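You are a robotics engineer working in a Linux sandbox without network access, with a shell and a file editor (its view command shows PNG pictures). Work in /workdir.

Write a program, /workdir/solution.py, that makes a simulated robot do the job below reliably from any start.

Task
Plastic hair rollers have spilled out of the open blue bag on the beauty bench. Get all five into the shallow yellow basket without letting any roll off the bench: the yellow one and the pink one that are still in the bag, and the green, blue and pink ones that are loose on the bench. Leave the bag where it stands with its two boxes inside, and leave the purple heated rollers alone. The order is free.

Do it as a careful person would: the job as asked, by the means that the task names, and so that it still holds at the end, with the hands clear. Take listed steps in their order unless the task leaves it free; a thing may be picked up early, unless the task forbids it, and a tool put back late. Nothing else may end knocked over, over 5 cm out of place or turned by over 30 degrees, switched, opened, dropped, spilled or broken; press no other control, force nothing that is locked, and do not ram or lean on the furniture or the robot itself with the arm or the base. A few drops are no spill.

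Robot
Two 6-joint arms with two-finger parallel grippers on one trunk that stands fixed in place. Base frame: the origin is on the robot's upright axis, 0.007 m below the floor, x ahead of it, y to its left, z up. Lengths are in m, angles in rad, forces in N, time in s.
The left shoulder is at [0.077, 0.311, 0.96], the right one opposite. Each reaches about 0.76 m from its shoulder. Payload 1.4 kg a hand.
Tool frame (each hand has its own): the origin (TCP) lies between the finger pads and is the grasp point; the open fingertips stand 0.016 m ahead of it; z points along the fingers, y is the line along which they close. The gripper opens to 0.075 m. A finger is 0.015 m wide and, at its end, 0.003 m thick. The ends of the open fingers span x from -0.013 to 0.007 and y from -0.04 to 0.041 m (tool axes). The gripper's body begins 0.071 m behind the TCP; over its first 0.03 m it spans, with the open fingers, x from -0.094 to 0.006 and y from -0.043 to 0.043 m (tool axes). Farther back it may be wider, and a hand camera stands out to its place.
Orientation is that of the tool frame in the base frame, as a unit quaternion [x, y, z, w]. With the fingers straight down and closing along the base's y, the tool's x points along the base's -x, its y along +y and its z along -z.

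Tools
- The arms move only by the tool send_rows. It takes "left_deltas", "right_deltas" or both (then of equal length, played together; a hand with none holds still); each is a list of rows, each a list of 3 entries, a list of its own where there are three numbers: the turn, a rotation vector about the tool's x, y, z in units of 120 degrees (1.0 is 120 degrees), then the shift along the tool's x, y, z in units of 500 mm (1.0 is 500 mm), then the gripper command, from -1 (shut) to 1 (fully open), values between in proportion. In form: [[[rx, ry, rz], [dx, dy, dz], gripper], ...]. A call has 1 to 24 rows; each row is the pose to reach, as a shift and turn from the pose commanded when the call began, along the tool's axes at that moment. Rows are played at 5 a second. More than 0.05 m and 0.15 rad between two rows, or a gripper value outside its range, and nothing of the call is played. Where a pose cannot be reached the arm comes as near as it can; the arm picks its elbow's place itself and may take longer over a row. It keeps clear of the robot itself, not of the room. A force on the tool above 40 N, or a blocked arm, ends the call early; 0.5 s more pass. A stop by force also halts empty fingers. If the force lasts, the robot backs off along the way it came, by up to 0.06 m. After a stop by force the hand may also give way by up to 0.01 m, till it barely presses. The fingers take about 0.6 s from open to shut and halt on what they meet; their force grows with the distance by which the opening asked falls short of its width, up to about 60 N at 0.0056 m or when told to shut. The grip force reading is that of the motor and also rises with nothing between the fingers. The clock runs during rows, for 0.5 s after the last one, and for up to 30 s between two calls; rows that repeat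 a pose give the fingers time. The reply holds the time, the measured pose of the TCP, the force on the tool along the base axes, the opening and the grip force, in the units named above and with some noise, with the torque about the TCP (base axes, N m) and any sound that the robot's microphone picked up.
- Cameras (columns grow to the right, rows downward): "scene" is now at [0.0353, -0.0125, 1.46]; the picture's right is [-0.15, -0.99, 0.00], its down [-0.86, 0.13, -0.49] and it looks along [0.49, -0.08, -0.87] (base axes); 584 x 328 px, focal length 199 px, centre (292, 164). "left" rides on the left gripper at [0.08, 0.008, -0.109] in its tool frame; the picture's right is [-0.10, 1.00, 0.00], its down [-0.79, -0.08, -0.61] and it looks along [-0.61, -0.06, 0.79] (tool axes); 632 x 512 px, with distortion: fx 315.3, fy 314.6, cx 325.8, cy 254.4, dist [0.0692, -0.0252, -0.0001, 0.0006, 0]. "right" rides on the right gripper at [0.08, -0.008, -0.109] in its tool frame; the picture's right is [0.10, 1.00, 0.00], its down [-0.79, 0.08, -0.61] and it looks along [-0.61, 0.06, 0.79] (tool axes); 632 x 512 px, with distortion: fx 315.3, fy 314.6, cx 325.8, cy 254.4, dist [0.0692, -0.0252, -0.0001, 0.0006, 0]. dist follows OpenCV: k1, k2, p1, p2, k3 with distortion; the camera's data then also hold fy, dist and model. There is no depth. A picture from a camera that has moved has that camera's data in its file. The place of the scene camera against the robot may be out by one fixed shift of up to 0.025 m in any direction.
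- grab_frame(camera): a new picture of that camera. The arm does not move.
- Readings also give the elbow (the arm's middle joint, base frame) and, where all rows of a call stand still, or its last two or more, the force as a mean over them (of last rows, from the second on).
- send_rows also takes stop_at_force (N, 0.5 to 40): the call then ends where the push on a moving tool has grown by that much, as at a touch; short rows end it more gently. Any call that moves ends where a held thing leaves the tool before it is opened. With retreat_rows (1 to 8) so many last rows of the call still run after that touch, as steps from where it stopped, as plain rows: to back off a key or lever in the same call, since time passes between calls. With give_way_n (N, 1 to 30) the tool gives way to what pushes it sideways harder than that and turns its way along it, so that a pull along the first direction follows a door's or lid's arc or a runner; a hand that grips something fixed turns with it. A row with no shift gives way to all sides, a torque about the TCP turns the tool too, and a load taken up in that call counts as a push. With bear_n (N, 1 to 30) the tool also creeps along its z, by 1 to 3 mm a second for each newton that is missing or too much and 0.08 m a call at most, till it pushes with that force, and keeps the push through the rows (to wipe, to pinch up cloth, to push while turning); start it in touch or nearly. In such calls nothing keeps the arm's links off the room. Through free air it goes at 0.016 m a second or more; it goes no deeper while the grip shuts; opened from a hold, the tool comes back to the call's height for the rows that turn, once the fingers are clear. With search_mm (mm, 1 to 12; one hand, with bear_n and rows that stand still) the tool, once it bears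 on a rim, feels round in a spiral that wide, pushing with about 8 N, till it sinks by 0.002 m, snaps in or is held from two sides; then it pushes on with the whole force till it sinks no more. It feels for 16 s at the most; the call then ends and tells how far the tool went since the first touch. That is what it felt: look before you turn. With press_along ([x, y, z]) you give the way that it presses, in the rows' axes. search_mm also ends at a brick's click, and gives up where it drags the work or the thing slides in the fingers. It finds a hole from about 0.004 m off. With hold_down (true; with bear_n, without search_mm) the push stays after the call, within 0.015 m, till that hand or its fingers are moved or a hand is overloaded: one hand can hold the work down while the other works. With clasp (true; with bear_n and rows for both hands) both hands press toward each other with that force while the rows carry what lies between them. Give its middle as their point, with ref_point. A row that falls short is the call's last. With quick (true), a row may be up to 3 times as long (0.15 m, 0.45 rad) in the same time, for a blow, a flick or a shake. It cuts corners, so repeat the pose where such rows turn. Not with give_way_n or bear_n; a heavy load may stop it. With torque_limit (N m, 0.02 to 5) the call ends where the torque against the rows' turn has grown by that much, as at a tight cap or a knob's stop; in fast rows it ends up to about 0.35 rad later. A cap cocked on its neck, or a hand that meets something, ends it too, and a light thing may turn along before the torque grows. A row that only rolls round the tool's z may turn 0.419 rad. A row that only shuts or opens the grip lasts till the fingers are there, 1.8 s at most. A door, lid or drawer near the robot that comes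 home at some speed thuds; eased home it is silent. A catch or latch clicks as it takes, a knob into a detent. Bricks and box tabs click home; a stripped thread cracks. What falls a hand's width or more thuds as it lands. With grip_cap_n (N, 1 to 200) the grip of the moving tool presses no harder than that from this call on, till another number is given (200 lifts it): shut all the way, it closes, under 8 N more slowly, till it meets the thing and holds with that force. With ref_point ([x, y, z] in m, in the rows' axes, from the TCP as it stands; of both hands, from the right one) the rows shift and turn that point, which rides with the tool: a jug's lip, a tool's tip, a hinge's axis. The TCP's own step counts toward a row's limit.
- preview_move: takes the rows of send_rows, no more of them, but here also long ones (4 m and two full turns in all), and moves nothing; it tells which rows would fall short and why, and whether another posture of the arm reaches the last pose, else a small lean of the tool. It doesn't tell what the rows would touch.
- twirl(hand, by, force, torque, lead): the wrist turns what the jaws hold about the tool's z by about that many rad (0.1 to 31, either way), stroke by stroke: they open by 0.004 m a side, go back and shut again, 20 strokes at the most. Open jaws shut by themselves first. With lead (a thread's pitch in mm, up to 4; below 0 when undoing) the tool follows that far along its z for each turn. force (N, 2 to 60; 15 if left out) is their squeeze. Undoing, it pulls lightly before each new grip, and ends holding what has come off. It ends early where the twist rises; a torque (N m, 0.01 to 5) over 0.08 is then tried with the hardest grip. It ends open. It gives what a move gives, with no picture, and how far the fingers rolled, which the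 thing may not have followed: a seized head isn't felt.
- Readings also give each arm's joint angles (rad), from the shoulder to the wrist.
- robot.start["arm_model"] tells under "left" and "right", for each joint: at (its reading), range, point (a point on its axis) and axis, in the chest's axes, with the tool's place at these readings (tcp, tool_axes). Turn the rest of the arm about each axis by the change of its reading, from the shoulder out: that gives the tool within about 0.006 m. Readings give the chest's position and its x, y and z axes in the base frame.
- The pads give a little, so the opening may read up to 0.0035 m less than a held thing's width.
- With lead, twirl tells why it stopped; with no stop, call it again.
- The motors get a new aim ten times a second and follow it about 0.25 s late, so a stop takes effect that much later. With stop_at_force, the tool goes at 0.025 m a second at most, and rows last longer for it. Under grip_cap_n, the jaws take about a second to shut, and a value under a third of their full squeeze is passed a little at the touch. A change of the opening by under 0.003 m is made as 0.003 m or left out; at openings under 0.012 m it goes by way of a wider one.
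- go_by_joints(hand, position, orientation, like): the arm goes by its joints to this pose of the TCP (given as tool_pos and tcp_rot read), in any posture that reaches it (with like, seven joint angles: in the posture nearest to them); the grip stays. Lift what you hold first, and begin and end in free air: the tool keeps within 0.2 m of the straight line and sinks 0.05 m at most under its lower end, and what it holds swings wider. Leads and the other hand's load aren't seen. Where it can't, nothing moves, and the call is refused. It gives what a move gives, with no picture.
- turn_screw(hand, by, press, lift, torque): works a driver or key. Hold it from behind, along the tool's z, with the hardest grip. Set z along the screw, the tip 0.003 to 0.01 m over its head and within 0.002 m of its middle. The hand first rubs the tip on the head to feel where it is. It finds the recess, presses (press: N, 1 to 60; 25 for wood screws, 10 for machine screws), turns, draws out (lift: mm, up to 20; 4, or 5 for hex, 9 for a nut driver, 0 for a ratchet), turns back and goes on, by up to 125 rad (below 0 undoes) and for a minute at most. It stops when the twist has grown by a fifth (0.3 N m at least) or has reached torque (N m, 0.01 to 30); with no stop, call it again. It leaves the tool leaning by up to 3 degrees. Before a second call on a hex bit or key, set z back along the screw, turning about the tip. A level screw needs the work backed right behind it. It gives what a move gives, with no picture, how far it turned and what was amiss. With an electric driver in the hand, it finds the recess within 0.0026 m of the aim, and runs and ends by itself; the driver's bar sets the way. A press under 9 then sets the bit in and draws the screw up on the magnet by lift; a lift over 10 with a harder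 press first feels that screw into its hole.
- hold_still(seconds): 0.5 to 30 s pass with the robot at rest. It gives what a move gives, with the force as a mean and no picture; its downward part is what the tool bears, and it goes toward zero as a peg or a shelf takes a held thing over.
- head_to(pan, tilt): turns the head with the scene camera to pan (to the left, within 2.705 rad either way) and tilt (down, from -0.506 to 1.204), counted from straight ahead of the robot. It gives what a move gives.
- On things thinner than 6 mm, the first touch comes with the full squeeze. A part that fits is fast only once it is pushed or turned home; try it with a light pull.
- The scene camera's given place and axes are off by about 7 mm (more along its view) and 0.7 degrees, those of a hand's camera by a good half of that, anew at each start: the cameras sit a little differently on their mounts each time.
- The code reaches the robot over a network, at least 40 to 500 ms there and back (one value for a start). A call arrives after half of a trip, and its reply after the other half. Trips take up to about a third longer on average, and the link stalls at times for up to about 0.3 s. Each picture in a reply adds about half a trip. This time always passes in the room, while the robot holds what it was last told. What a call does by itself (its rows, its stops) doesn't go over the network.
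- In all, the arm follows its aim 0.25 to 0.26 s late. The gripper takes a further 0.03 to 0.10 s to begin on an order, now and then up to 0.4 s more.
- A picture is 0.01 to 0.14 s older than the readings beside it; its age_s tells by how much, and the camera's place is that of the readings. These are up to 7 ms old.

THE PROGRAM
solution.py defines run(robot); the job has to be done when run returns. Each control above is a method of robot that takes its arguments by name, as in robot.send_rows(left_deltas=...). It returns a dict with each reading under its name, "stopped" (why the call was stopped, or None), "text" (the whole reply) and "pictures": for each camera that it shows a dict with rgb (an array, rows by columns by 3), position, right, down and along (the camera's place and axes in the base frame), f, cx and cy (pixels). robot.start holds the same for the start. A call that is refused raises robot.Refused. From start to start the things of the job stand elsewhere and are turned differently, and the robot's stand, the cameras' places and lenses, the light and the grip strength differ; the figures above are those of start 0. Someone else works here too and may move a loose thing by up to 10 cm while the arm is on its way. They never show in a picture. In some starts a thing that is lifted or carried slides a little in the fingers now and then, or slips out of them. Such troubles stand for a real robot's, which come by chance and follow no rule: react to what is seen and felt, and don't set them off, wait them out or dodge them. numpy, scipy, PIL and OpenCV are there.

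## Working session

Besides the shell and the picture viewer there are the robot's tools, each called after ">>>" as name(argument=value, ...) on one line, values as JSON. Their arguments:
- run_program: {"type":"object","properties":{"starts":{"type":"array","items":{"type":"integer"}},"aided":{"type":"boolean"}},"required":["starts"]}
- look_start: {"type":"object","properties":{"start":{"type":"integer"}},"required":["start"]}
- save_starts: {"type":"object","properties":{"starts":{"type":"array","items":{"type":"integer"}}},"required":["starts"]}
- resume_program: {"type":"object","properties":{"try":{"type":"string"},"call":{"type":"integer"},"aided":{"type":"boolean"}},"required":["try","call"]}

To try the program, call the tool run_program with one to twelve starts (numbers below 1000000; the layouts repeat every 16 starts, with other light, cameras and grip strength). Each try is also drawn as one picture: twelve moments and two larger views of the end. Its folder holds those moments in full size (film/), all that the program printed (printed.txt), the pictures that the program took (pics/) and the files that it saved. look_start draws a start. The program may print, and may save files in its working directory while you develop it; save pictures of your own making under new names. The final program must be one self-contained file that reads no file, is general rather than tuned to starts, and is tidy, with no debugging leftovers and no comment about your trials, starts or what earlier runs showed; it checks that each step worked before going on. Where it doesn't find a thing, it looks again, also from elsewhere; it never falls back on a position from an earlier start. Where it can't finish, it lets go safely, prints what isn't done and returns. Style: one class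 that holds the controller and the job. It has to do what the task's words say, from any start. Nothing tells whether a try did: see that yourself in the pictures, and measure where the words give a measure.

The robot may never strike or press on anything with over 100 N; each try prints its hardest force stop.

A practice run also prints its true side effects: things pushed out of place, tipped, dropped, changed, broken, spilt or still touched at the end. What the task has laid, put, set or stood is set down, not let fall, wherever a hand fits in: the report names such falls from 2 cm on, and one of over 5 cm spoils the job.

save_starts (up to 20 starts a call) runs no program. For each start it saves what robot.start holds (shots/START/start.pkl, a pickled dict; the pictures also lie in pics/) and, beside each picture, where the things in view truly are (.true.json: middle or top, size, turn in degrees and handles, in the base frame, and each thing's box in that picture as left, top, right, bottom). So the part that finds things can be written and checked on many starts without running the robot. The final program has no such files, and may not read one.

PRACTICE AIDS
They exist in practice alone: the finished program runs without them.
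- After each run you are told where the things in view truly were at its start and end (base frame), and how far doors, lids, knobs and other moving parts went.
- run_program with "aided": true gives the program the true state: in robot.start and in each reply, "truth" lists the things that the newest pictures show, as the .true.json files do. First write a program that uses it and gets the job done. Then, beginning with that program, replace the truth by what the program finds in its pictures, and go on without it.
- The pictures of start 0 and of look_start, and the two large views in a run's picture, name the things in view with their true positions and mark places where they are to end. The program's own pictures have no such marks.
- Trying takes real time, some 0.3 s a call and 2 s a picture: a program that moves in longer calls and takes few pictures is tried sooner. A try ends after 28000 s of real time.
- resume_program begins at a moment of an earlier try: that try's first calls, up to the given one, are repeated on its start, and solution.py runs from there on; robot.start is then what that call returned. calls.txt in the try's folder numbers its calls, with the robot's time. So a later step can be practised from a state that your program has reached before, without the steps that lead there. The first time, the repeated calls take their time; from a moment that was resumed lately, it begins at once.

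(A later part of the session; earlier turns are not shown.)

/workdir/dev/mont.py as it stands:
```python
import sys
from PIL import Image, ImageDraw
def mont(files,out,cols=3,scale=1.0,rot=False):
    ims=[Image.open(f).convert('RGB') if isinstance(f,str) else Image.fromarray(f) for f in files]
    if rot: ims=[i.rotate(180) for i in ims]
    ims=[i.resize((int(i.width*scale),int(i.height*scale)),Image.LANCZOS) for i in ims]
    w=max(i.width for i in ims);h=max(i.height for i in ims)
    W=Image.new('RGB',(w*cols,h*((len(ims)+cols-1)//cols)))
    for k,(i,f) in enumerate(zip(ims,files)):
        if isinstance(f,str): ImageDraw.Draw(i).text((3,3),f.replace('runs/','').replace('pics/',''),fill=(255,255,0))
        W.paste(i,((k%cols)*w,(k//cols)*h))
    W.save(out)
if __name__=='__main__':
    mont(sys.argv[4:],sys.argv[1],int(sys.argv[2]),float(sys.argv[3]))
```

```bash
cd /workdir && cut -c1-230 runs/005_start3/printed.txt | head -120
```

```text
[0 t0.0 cpu0.0] find_fingertips left [-0.5, 3.1, 4.6]
[0 t0.0 cpu0.0] find_fingertips right [-0.7, 0.3, -0.5]
[1 t4.0 cpu0.0] follow True [[170, -520, 250]] miss [-0.0, 3.0, -1.4] F [-1.9, 4.4, -4.0] w 0.075
[2 t7.5 cpu0.0] follow True [[170, 520, 250]] miss [-1.4, -4.5, 2.2] F [0.0, -3.1, -2.3] w 0.075
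[4 t8.7 cpu1.7] look_over_bench True basket:0.97 bag:0.78 pink:0.99 yellow:0.78 green:0.94 blue:1.00 pink:0.89 bench 0.7906
      basket [440.3, 29.2, -0.0] az1.00 err[8.3, -20.8]
      bag [507.0, -243.9, 0.0] az1.00
      pink roller from the b [496.4, -146.0, 105.8] az1.00 err[0.4, -18.0, 24.4]
      yellow roller from the [510.6, -346.1, 106.0] az1.00 err[13.6, -26.1, 8.6]
      green roller from the  [386.9, 203.2, 30.0] az1.00 err[5.9, -19.8, 16.6]
      blue roller from the b [551.8, 342.1, 30.0] az1.00 err[10.8, -17.9, 16.6]
      pink roller from the b [481.7, 216.9, 30.0] az1.00 err[9.7, -19.1, 16.6]
[4 t8.7 cpu0.4] choose_grasp == pink roller from the bag right head -18 tilt 34 open 0.064 off [-0.0, -0.0, 14.0] room 15.2
[5 t14.6 cpu0.0] follow True [[170, -517, 238], [315, -133, 260], [315, -133, 260]] miss [-3.0, -5.4, 0.1] F [-2.6, -1.4, -3.3] w 0.075
[6 t14.6 cpu0.1] look right True basket [433.9, 36.5, -0.0] az1.00 err[1.9, -13.5] | basket:0.87 bag:0.73 pink:0.99 yellow:1.00 green:1.00 blue:1.00 pink:1.00 bench 0.7817
[6 t14.6 cpu0.5] choose_grasp == pink roller from the bag right head -30 tilt 38 open 0.064 off [-0.0, -0.0, 14.0] room 14.9
[7 t17.9 cpu0.0] follow True [[314, -155, 275], [467, -123, 177], [467, -123, 177]] miss [2.0, 4.0, 2.9] F [-2.4, -1.8, -0.4] w 0.063
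[8 t17.9 cpu0.1] look right True pink roller from the b [494.9, -138.3, 98.6] az1.00 err[-1.1, -10.3, 9.3] | pink:1.00 bag:0.64 bench 0.7827
[9 t20.4 cpu0.0] follow True [[495, -138, 113]] miss [1.0, 0.7, 3.4] F [-0.4, 1.4, 0.4] w 0.063
[10 t21.4 cpu0.0] follow True [[495, -138, 113]] miss [-0.7, 0.8, -0.8] F [-1.9, 0.3, 1.2] w 0.063
[11 t21.4 cpu0.1] look right True pink roller from the b [495.3, -138.0, 97.8] az1.00 err[-0.7, -10.0, 8.8] | pink:1.00 bench 0.7831
[12 t22.7 cpu0.0] follow True [[495, -138, 112]] miss [-2.4, -0.9, -3.0] F [-2.5, -2.3, -0.2] w 0.063
[13 t23.7 cpu0.0] follow True [[495, -138, 112]] miss [0.3, 0.6, 0.0] F [-4.6, -2.5, 0.0] w 0.063
[14 t26.9 cpu0.0] set_jaws 0.000 -> 0.0302 13.8N
[15 t28.1 cpu0.0] follow True [[496, -138, 132]] miss [0.2, 0.1, -6.1] F [-1.6, -1.0, -1.5] w 0.0302
[15 t28.1 cpu0.1] choose_spot [-44.8, -27.0, 47.4] head 21 tilt 38 room 14.7
[16 t31.1 cpu0.0] follow True [[496, -138, 142], [456, -8, 142], [456, -8, 122]] miss [3.1, -1.4, 11.0] F [1.2, 0.2, 2.1] w 0.0302
[17 t31.1 cpu0.0] check_hold None [8.3, 0.3, 12.9] axis [-0.06 -0.02  1.  ]
[17 t31.1 cpu0.1] look right True basket [431.1, 40.0, -0.0] az1.00 err[-0.9, -10.0] | basket:1.00 blue:0.61 pink:0.95 bench 0.7817
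[18 t33.5 cpu0.0] follow True [[455, -6, 57]] miss [2.2, -0.0, -0.9] F [-0.4, 0.6, 2.0] w 0.0302
[19 t34.7 cpu0.0] follow True [[455, -6, 49]] miss [-0.5, 0.9, -0.2] F [-0.1, -0.6, 2.1] w 0.0302
[20 t35.9 cpu0.0] set_jaws 0.048 -> 0.0483 0.1N
[21 t37.8 cpu0.0] follow True [[455, -6, 109]] miss [-4.1, -3.1, -16.0] F [0.6, -0.8, -3.0] w 0.0483
[22 t37.8 cpu0.1] look right True pink roller from the b [455.6, -5.1, 34.4] az1.00 err[-0.4, -8.1, 8.1] | pink:0.99 basket:0.97 pink:0.98 bench 0.7817
[22 t37.8 cpu1.5] fetch pink roller from the bag True
[22 t37.8 cpu0.4] choose_grasp == yellow roller from the bag right head 21 tilt 42 open 0.064 off [-0.0, -0.0, 14.0] room 14.2
[23 t42.7 cpu0.0] follow True [[451, -7, 212], [459, -342, 212], [459, -342, 192]] miss [-2.5, 3.2, 9.2] F [0.6, 0.2, 3.1] w 0.0643
[24 t42.7 cpu0.1] look right True yellow roller from the [495.5, -327.9, 113.2] az1.00 err[-0.5, -6.9, 5.8] | yellow:0.99 bag:0.62 bench 0.7806
[25 t45.4 cpu0.0] follow True [[496, -328, 127]] miss [-1.3, -0.4, 0.3] F [-2.3, -0.2, 0.1] w 0.0643
[26 t45.4 cpu0.1] look right True yellow roller from the [495.4, -327.8, 112.9] az1.00 err[-0.6, -6.8, 6.2] | yellow:0.78 bag:0.58 bench 0.7814
[27 t46.6 cpu0.0] follow True [[495, -328, 127]] miss [2.4, -1.7, 0.5] F [-0.1, -0.8, 0.3] w 0.0643
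[28 t47.6 cpu0.0] follow True [[495, -328, 127]] miss [1.2, 0.8, -1.6] F [0.7, -0.3, 0.1] w 0.0643
[29 t48.7 cpu0.0] follow True [[495, -328, 127]] miss [0.6, 1.1, -2.4] F [3.0, -1.3, -0.8] w 0.0643
[30 t52.1 cpu0.0] set_jaws 0.000 -> 0.0292 14.7N
[31 t53.3 cpu0.0] follow True [[496, -327, 144]] miss [-3.9, -0.6, -8.8] F [-0.8, 1.1, -2.4] w 0.0292
[31 t53.3 cpu0.1] choose_spot [-44.8, 25.8, 44.6] head 11 tilt 42 room 16.3
[32 t58.4 cpu0.0] follow True [[492, -327, 240], [403, -1, 240], [403, -1, 120]] miss [2.6, 3.6, 12.6] F [-0.8, 0.5, 1.4] w 0.0292
[33 t58.4 cpu0.0] check_hold None [7.8, -0.0, 7.7] axis [-0.02 -0.02  1.  ]
[33 t58.4 cpu0.1] look right True basket [431.8, 41.6, 0.0] az1.00 err[-0.2, -8.4] | basket:1.00 pink:1.00 blue:0.75 pink:0.95 bench 0.7814
[34 t60.9 cpu0.0] follow True [[403, -1, 53]] miss [0.7, -1.8, -2.1] F [0.4, 0.5, 2.1] w 0.0292
[35 t62.1 cpu0.0] follow True [[403, -1, 45]] miss [-0.4, -0.3, 1.3] F [0.6, -0.9, 2.6] w 0.0292
[36 t63.3 cpu0.0] set_jaws 0.048 -> 0.0483 0.1N
[37 t64.9 cpu0.0] follow True [[403, -2, 106]] miss [-3.6, -5.0, -12.1] F [0.6, -0.2, -4.3] w 0.0483
[37 t64.9 cpu1.0] fetch yellow roller from the bag True
[37 t64.9 cpu0.5] choose_grasp == green roller from the bench left head -15 tilt 34 open 0.064 off [0.0, -0.0, 14.0] room 20.8
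[38 t68.7 cpu0.0] follow True [[169, 516, 251], [297, 186, 260], [297, 186, 260]] miss [0.5, 4.6, -5.0] F [-0.2, 0.5, -0.9] w 0.075
[39 t68.7 cpu0.1] look left True basket [433.0, 41.9, 0.0] az1.00 err[1.0, -8.1] | basket:0.86 pink:1.00 yellow:0.89 green:1.00 blue:1.00 pink:0.97 bench 0.7776
[39 t68.7 cpu0.5] choose_grasp == green roller from the bench left head -14 tilt 34 open 0.064 off [0.0, -0.0, 14.0] room 21.0
[40 t71.4 cpu0.0] follow True [[297, 180, 271], [354, 224, 109], [354, 224, 109]] miss [3.7, -4.5, 7.1] F [1.0, -0.9, 0.9] w 0.063
[41 t71.4 cpu0.1] look left True green roller from the  [384.5, 216.2, 30.0] az1.00 err[3.5, -6.8, 3.2] | green:1.00 basket:0.81 pink:0.97 yellow:0.72 blue:1.00 pink:1.00 bench 0.7773
[42 t73.9 cpu0.0] follow True [[385, 216, 44]] miss [-3.9, 2.5, -4.2] F [-4.3, -1.1, 1.7] w 0.063
[43 t74.9 cpu0.0] follow True [[385, 216, 44]] miss [2.1, 0.4, 0.0] F [-2.2, -0.7, 0.2] w 0.063
[44 t75.9 cpu0.0] follow True [[385, 216, 44]] miss [0.3, 0.6, -0.8] F [-2.0, 0.4, -0.8] w 0.063
[45 t75.9 cpu0.1] look left True green roller from the  [384.6, 216.5, 29.8] az1.00 err[3.6, -6.5, 3.2] | green:0.94 basket:0.59 pink:0.61 yellow:0.75 blue:1.00 pink:0.89 bench 0.7775
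[46 t79.4 cpu0.0] set_jaws 0.000 -> 0.0311 15.1N
[47 t80.6 cpu0.0] follow True [[384, 218, 63]] miss [-0.9, 1.1, -4.1] F [0.0, 0.4, -2.2] w 0.0311
[47 t80.6 cpu0.1] choose_spot [30.2, -26.3, 46.0] head -30 tilt 34 room 15.0
[48 t83.2 cpu0.0] follow True [[384, 219, 119], [462, 70, 121], [462, 70, 121]] miss [-0.1, 3.4, 9.5] F [-4.3, 2.5, -0.2] w 0.0311
[49 t83.2 cpu0.0] check_hold None [8.3, 0.3, 11.1] axis [-0.1   0.07  0.99]
[49 t83.2 cpu0.1] look left True basket [433.5, 41.8, 0.0] az1.00 err[1.5, -8.2] | basket:0.79 pink:0.75 bench 0.7769
[50 t85.5 cpu0.0] follow True [[462, 70, 57]] miss [1.5, -3.4, 1.6] F [0.2, 0.1, 2.3] w 0.0311
[51 t86.5 cpu0.0] follow True [[462, 70, 57]] miss [-0.1, -1.4, -1.6] F [1.6, -0.3, 0.5] w 0.0311
[52 t87.7 cpu0.0] follow True [[462, 70, 49]] miss [0.4, -0.3, 1.0] F [0.2, -0.3, 0.6] w 0.0311
[53 t88.9 cpu0.0] set_jaws 0.048 -> 0.0481 0.1N
[54 t90.7 cpu0.0] follow True [[462, 70, 110]] miss [-3.7, 2.5, -14.3] F [0.1, 0.6, -2.8] w 0.0481
[55 t90.7 cpu0.1] look left True green roller from the  [460.8, 69.8, 35.1] az1.00 err[1.8, -7.2, 3.9] | green:0.97 basket:0.91 pink:0.88 bench 0.7768
[55 t90.7 cpu1.7] fetch green roller from the bench True
[55 t90.7 cpu0.3] choose_grasp == pink roller from the bench left head -10 tilt 34 open 0.064 off [0.0, -0.0, 14.0] room 28.0
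[56 t93.7 cpu0.0] follow True [[458, 72, 115], [447, 233, 115], [447, 233, 109]] miss [3.3, -1.0, 7.6] F [2.1, -0.5, 0.4] w 0.064
[57 t93.7 cpu0.1] look left True pink roller from the b [476.9, 228.0, 29.9] az1.00 err[4.9, -8.0, 2.5] | pink:1.00 basket:0.93 green:0.95 blue:1.00 bench 0.7766
[58 t96.1 cpu0.0] follow True [[477, 228, 44]] miss [-1.1, -1.0, 5.0] F [-1.3, -0.2, 1.9] w 0.064
[59 t97.2 cpu0.0] follow True [[477, 228, 44]] miss [-1.4, -1.0, -2.0] F [-2.2, 0.1, 0.4] w 0.064
[60 t98.2 cpu0.0] follow True [[477, 228, 44]] miss [2.0, -0.4, 0.7] F [-3.6, -0.9, 0.6] w 0.064
[61 t98.2 cpu0.1] look left True pink roller from the b [476.8, 228.0, 29.9] az1.00 err[4.8, -8.0, 2.5] | pink:0.88 green:0.58 blue:1.00 bench 0.7766
[62 t99.4 cpu0.0] follow True [[477, 228, 44]] miss [2.4, 0.7, 0.6] F [0.0, -0.5, 0.3] w 0.064
[63 t100.4 cpu0.0] follow True [[477, 228, 44]] miss [0.2, 0.9, -1.3] F [1.4, -0.3, -0.5] w 0.064
[64 t103.9 cpu0.0] set_jaws 0.000 -> 0.0304 15.0N
[65 t105.1 cpu0.0] follow True [[475, 229, 61]] miss [-2.8, -0.3, -7.1] F [-1.1, -0.5, -2.3] w 0.0304
[65 t105.1 cpu0.1] choose_spot [30.6, 29.0, 44.2] head -18 tilt 34 room 17.0
[66 t107.4 cpu0.0] follow True [[472, 229, 114], [407, 75, 119], [407, 75, 119]] miss [3.5, 16.5, 2.7] F [-5.3, 7.9, -1.0] w 0.0304
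[67 t107.4 cpu0.0] check_hold None [3.1, -0.7, 14.1] axis [ 0.01 -0.06  1.  ]
[67 t107.4 cpu0.1] look left True basket [433.8, 42.3, 0.0] az1.00 err[1.8, -7.7] | basket:0.70 pink:0.94 green:0.97 bench 0.7767
[68 t108.5 cpu0.0] follow True [[407, 75, 55]] miss [3.4, 20.1, 65.8] F [-0.9, 3.9, -1.5] w 0.0304
[69 t109.3 cpu0.0] follow True [[407, 75, 55]] miss [3.4, 20.1, 65.8] F [-1.4, 5.1, -1.0] w 0.0304
[70 t110.1 cpu0.0] follow True [[407, 75, 55]] miss [3.4, 20.1, 65.8] F [-2.2, 4.6, -0.7] w 0.0304
[71 t111.0 cpu0.0] follow True [[407, 75, 47]] miss [3.4, 20.1, 73.8] F [-1.9, 4.9, 0.0] w 0.0304
[72 t112.2 cpu0.0] set_jaws 0.048 -> 0.0483 0.0N
[73 t114.0 cpu0.0] follow True [[410, 95, 181]] miss [-4.6, -10.8, -4.7] F [-1.6, 0.8, -2.8] w 0.0483
[74 t114.0 cpu0.1] seek_roller True pink roller from the b [432.6, 98.1, 33.2] az1.00 err[3.6, -6.9, 1.9]
[74 t114.0 cpu0.2] look left True pink roller from the b [432.6, 98.1, 33.2] az1.00 err[3.6, -6.9, 1.9] | basket:0.77 pink:0.95 yellow:0.69 green:0.69 pink:0.97 bench 0.7767
[74 t114.0 cpu0.9] fetch pink roller from the bench True
[74 t114.0 cpu1.6] choose_grasp == blue roller from the bench left head 6 tilt 38 open 0.064 off [0.0, 0.0, 14.0] room 28.0
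[75 t118.8 cpu0.0] follow True [[405, 83, 176], [511, 349, 109], [511, 349, 109]] miss [2.5, -5.5, 5.0] F [-2.5, -0.8, -0.1] w 0.0645
[76 t118.8 cpu0.1] look left True blue roller from the b [546.1, 352.4, 30.2] az1.00 err[5.1, -7.6, 2.9] | blue:1.00 bench 0.7767
[77 t121.2 cpu0.0] follow True [[546, 352, 44]] miss [-0.3, -3.6, 2.8] F [-4.0, -0.6, 0.9] w 0.0645
[78 t122.3 cpu0.0] follow True [[546, 352, 44]] miss [1.6, -1.0, -0.2] F [-2.7, -0.4, 1.6] w 0.0645
[79 t122.3 cpu0.1] look left True blue roller from the b [546.1, 352.5, 30.2] az1.00 err[5.1, -7.5, 2.7] | blue:0.99 bench 0.7766
[80 t126.3 cpu0.0] set_jaws 0.000 -> 0.0292 14.4N
[81 t127.5 cpu0.0] follow True [[550, 353, 66]] miss [-4.1, -0.4, -12.4] F [1.6, -0.4, -2.8] w 0.0292
[81 t127.5 cpu0.3] choose_spot [15.8, 36.5, 48.8] head 9 tilt 40 room 7.5
[82 t131.2 cpu0.0] follow True [[546, 353, 133], [398, 61, 133], [398, 61, 124]] miss [20.3, 48.5, 14.3] F [-3.1, 3.2, -1.0] w 0.0292
[83 t131.2 cpu0.0] check_hold None [14.9, 0.7, 9.7] axis [-0.14 -0.04  0.99]
[83 t131.2 cpu0.1] look left True basket [433.3, 42.5, -0.0] az1.00 err[1.3, -7.5] | basket:0.58 pink:0.65 yellow:0.77 green:0.70 pink:0.88 bench 0.7764
[84 t132.2 cpu0.0] follow True [[398, 61, 60]] miss [18.9, 48.8, 76.3] F [-1.5, 1.6, -1.1] w 0.0292
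[85 t133.1 cpu0.0] follow True [[398, 61, 60]] miss [18.9, 48.8, 76.3] F [-2.9, 1.8, -1.7] w 0.0292
[86 t133.9 cpu0.0] follow True [[398, 61, 60]] miss [18.9, 48.8, 76.3] F [-2.3, 2.6, 0.1] w 0.0292
[88 t135.5 cpu0.0] follow True [[398, 61, 52]] miss [18.9, 48.8, 84.3] F [-2.6, 2.2, -1.0] w 0.0292
[89 t136.7 cpu0.0] set_jaws 0.048 -> 0.0483 0.0N
[90 t138.6 cpu0.0] follow True [[417, 109, 196]] miss [-1.1, -0.5, -5.2] F [0.8, 0.2, -2.7] w 0.0483
[91 t138.6 cpu0.0] seek_roller False blue roller from the b [411.8, 109.5, 119.2] az0.99 err[-20.2, 5.5, 87.8]
```

View /workdir/runs/005_start3/film.png

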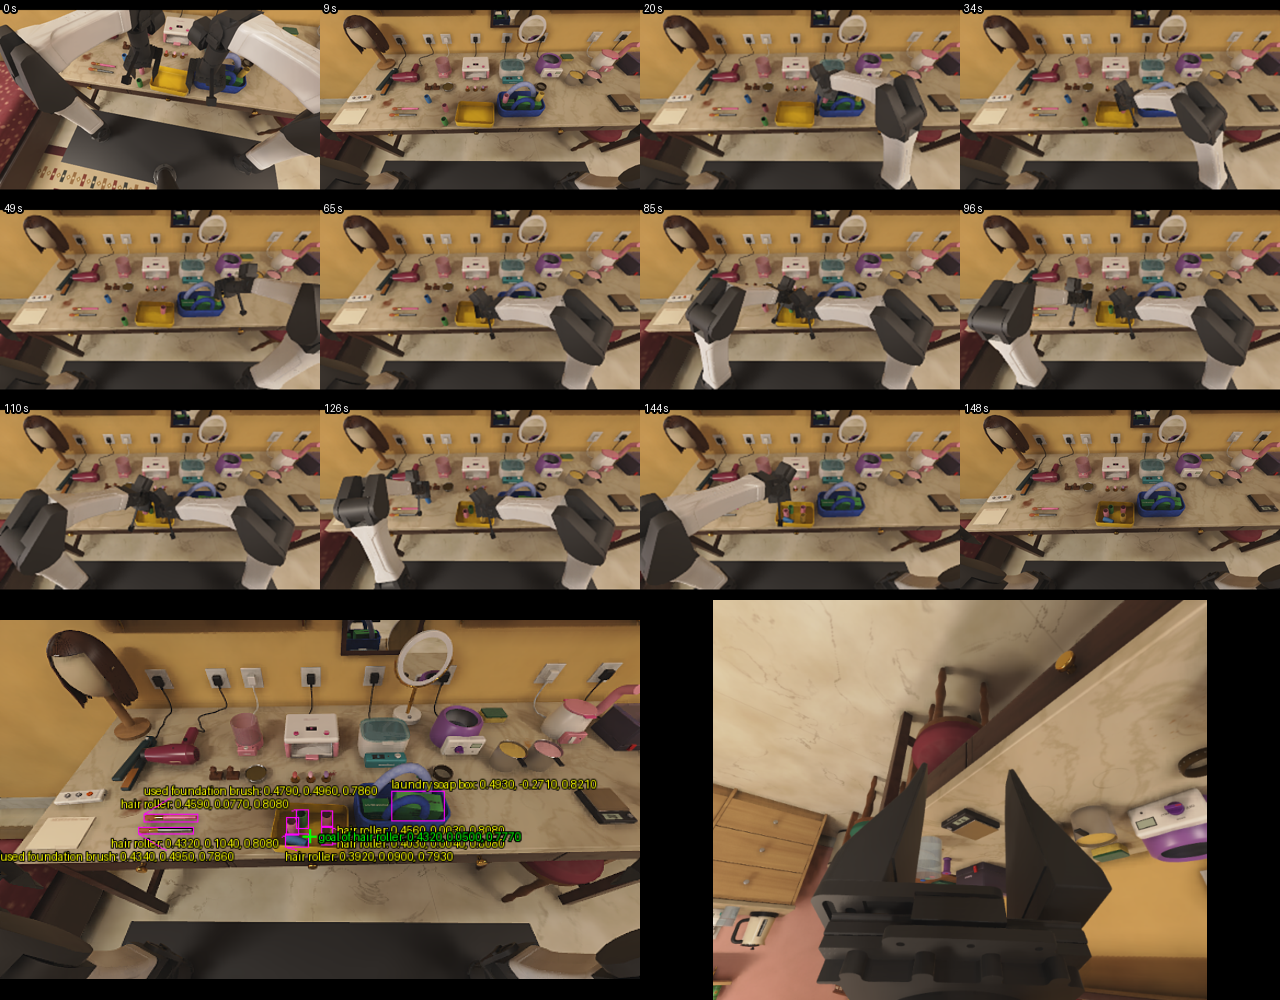

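```bash
cd /workdir && python3 - <<'E'
import pickle
st,log=pickle.load(open('runs/005_start3/log.pkl','rb'))
for i in (14,20,66,68,72,89):
    print(i,log[i-1][0],log[i-1][2]['text'][:1500].replace('\n',' | '));print([k for k in log[i-1][2] if 'left' not in k and 'right' not in k]);print()
E
ls runs/005_start3/pics | grep png | tr '\n' ' '; python3 dev/mont.py dev/a.png 5 0.5 $(ls runs/005_start3/pics/*.png | grep -v scene | tail -n +3| head -20)
```

```text
14 send_rows time_s: 26.9 | left_tool_pos: [0.1686, 0.5155, 1.0323] | left_tcp_rot: [-0.455, 0.874, 0.08, 0.149] | left_contact_force: [-0.1, -2.5, -3.0] | left_mean force: [-0.15, -2.96, -2.31] | left_wrist_torque: [0.0, 0.03, 0.05] | left_width: 0.075 | left_finger_force: 0.1 | left_joint angles: [-1.11, -0.241, 0.0, 1.824, 1.222, 1.527, -0.141] | left_elbow: [0.0411, 0.2619, 1.216] | right_tool_pos: [0.4944, -0.1264, 0.8858] | right_tcp_rot: [0.22, 0.923, -0.072, 0.307] | right_contact_force: [-4.5, -0.5, -0.2] | right_mean force: [-4.14, -1.78, -0.33] | right_wrist_torque: [-0.02, -0.02, 0.0] | right_width: 0.0302 | right_finger_force: 13.8 | right_joint angles: [0.492, 0.545, 0.0, 1.559, 0.632, 2.082, 0.852] | right_elbow: [0.1979, -0.226, 1.186] | right joints allow a turn about the tool's z of: [1.222, -2.967] | chest position: [0.0, -0.0, 0.9598] | chest axes: [[1.0, 0.0, 0.0], [0.0, 1.0, 0.0], [0.0, 0.0, 1.0]] | head pan, tilt: [0.0, 0.918]
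['stopped', 'text', 'time_s', 'chest position', 'chest axes', 'head pan, tilt', 'truth', 'pictures']

20 send_rows time_s: 35.9 | left_tool_pos: [0.1686, 0.5155, 1.0323] | left_tcp_rot: [-0.455, 0.874, 0.08, 0.149] | left_contact_force: [-1.1, -2.7, -2.2] | left_mean force: [0.13, -2.7, -2.36] | left_wrist_torque: [-0.04, 0.07, 0.1] | left_width: 0.075 | left_finger_force: 0.0 | left_joint angles: [-1.11, -0.241, 0.0, 1.824, 1.222, 1.527, -0.141] | left_elbow: [0.0411, 0.2619, 1.216] | right_tool_pos: [0.4538, 0.0076, 0.826] | right_tcp_rot: [-0.208, 0.921, 0.072, 0.321] | right_contact_force: [0.0, 0.2, 1.7] | right_mean force: [0.13, -0.11, 1.51] | right_wrist_torque: [-0.07, 0.02, 0.06] | right_width: 0.0483 | right_finger_force: 0.1 | right_joint angles: [0.698, 0.62, 0.0, 1.747, 0.12, 1.728, 0.201] | right_elbow: [0.193, -0.189, 1.175] | right joints allow a turn about the tool's z of: [1.92, -2.269] | chest position: [0.0, -0.0, 0.9598] | chest axes: [[1.0, 0.0, 0.0], [0.0, 1.0, 0.0], [0.0, 0.0, 1.0]] | head pan, tilt: [0.0, 0.918]
['stopped', 'text', 'time_s', 'chest position', 'chest axes', 'head pan, tilt', 'truth', 'pictures']

66 send_rows time_s: 107.4 | left_tool_pos: [0.4117, 0.1044, 0.8875] | left_tcp_rot: [0.137, 0.951, -0.019, 0.275] | left_contact_force: [-5.3, 7.9, -1.0] | left_wrist_torque: [-0.22, 0.04, -0.01] | left_width: 0.0304 | left_finger_force: 15.2 | left_joint angles: [0.559, 0.255, 0.0, 1.963, 0.393, 1.752, 0.223] | left_elbow: [0.133, 0.2541, 1.216] | left hand out of reach, approached as far as the arm can: row 8 (row 8: the arm would meet the other arm; short by 0.004 m and 0.0 rad) | right_tool_pos: [0.3971, 0.0017, 0.8701] | right_tcp_rot: [-0.117, 0.929, 0.035, 0.349] | right_contact_force: [-0.5, -1.0, -1.5] | right_wrist_torque: [0.36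, -0.14, 0.07] | right_width: 0.0481 | right_finger_force: 0.0 | right_joint angles: [0.827, 0.4, 0.0, 1.901, 0.22, 1.953, 0.454] | right_elbow: [0.1431, -0.2101, 1.203] | left joints allow a turn about the tool's z of: [0.0, -1.571] | chest position: [0.0, -0.0, 0.9598] | chest axes: [[1.0, 0.0, 0.0], [0.0, 1.0, 0.0], [0.0, 0.0, 1.0]] | head pan, tilt: [0.0, 0.918]
['stopped', 'text', 'time_s', 'chest position', 'chest axes', 'head pan, tilt', 'truth', 'pictures']

68 send_rows time_s: 108.5 | left_tool_pos: [0.4117, 0.1044, 0.8878] | left_tcp_rot: [0.138, 0.952, -0.019, 0.274] | left_contact_force: [-0.9, 3.9, -1.5] | left_wrist_torque: [-0.16, 0.06, -0.02] | left_width: 0.0304 | left_finger_force: 15.3 | left_joint angles: [0.559, 0.255, 0.0, 1.962, 0.394, 1.752, 0.223] | left_elbow: [0.133, 0.2541, 1.216] | left hand out of reach, approached as far as the arm can: row 1 (row 1: the arm would meet the other arm; short by 0.011 m and 0.0 rad) | right_tool_pos: [0.3971, 0.0016, 0.8701] | right_tcp_rot: [-0.116, 0.929, 0.034, 0.349] | right_contact_force: [-1.0, -1.0, -1.1] | right_wrist_torque: [0.3, -0.18, 0.07] | right_width: 0.0481 | right_finger_force: 0.0 | right_joint angles: [0.827, 0.4, 0.0, 1.901, 0.22, 1.953, 0.454] | right_elbow: [0.1431, -0.2101, 1.203] | left joints allow a turn about the tool's z of: [0.0, -1.571] | chest position: [0.0, -0.0, 0.9598] | chest axes: [[1.0, 0.0, 0.0], [0.0, 1.0, 0.0], [0.0, 0.0, 1.0]] | head pan, tilt: [0.0, 0.918]
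['stopped', 'text', 'time_s', 'chest position', 'chest axes', 'head pan, tilt', 'truth', 'pictures']

72 send_rows time_s: 112.2 | left_tool_pos: [0.4141, 0.11, 0.8869] | left_tcp_rot: [0.131, 0.952, -0.004, 0.275] | left_contact_force: [-1.2, 6.0, -0.7] | left_mean force: [-1.68, 6.19, -1.31] | left_wrist_torque: [-0.1, 0.14, 0.09] | left_width: 0.0483 | left_finger_force: 0.0 | left_joint angles: [0.555, 0.258, 0.0, 1.958, 0.403, 1.782, 0.225] | left_elbow: [0.1339, 0.2539, 1.215] | right_tool_pos: [0.3961, -0.0027, 0.8685] | right_tcp_rot: [-0.115, 0.932, 0.027, 0.344] | right_contact_force: [-0.3, -2.1, -0.8] | right_mean force: [-1.17, -1.45, -0.71] | right_wrist_torque: [0.34, -0.21, 0.03] | right_width: 0.0481 | right_finger_force: 0.1 | right_joint angles: [0.826, 0.4, 0.0, 1.901, 0.237, 1.96, 0.457] | right_elbow: [0.1431, -0.2101, 1.203] | left joints allow a turn about the tool's z of: [0.0, -1.571] | chest position: [0.0, -0.0, 0.9598] | chest axes: [[1.0, 0.0, 0.0], [0.0, 1.0, 0.0], [0.0, 0.0, 1.0]] | head pan, tilt: [0.0, 0.918]
['stopped', 'text', 'time_s', 'chest position', 'chest axes', 'head pan, tilt', 'truth', 'pictures']

89 send_rows time_s: 136.7 | left_tool_pos: [0.4204, 0.122, 0.904] | left_tcp_rot: [-0.066, 0.942, 0.041, 0.327] | left_contact_force: [-2.3, 2.0, -1.5] | left_mean force: [-2.3, 2.01, -1.0] | left_wrist_torque: [-0.04, -0.05, -0.03] | left_width: 0.0483 | left_finger_force: 0.0 | left_joint angles: [0.585, 0.229, 0.0, 1.953, 0.445, 2.023, 0.602] | left_elbow: [0.1259, 0.2559, 1.2169] | right_tool_pos: [0.3987, -0.0, 0.8705] | right_tcp_rot: [-0.11, 0.93, 0.033, 0.35] | right_contact_force: [-0.4, -1.6, -1.8] | right_mean force: [-0.54, -0.88, -1.21] | right_wrist_torque: [-0.05, 0.0, -0.07] | right_width: 0.0483 | right_finger_force: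 0.0 | right_joint angles: [0.824, 0.4, 0.0, 1.901, 0.222, 1.958, 0.461] | right_elbow: [0.1431, -0.2101, 1.203] | left joints allow a turn about the tool's z of: [0.0, -1.396] | chest position: [0.0, -0.0, 0.9598] | chest axes: [[1.0, 0.0, 0.0], [0.0, 1.0, 0.0], [0.0, 0.0, 1.0]] | head pan, tilt: [0.0, 0.918]
['stopped', 'text', 'time_s', 'chest position', 'chest axes', 'head pan, tilt', 'truth', 'pictures']

000_left.png 000_right.png 000_scene.png 005_scene.png 008_right.png 010_right.png 014_right.png 021_right.png 027_right.png 030_right.png 032_right.png 041_right.png 048_left.png 051_left.png 055_left.png 060_left.png 068_left.png 070_left.png 075_left.png 082_left.png 090_left.png 093_left.png 096_left.png 101_left.png 110_left.png 114_scene.png 
```

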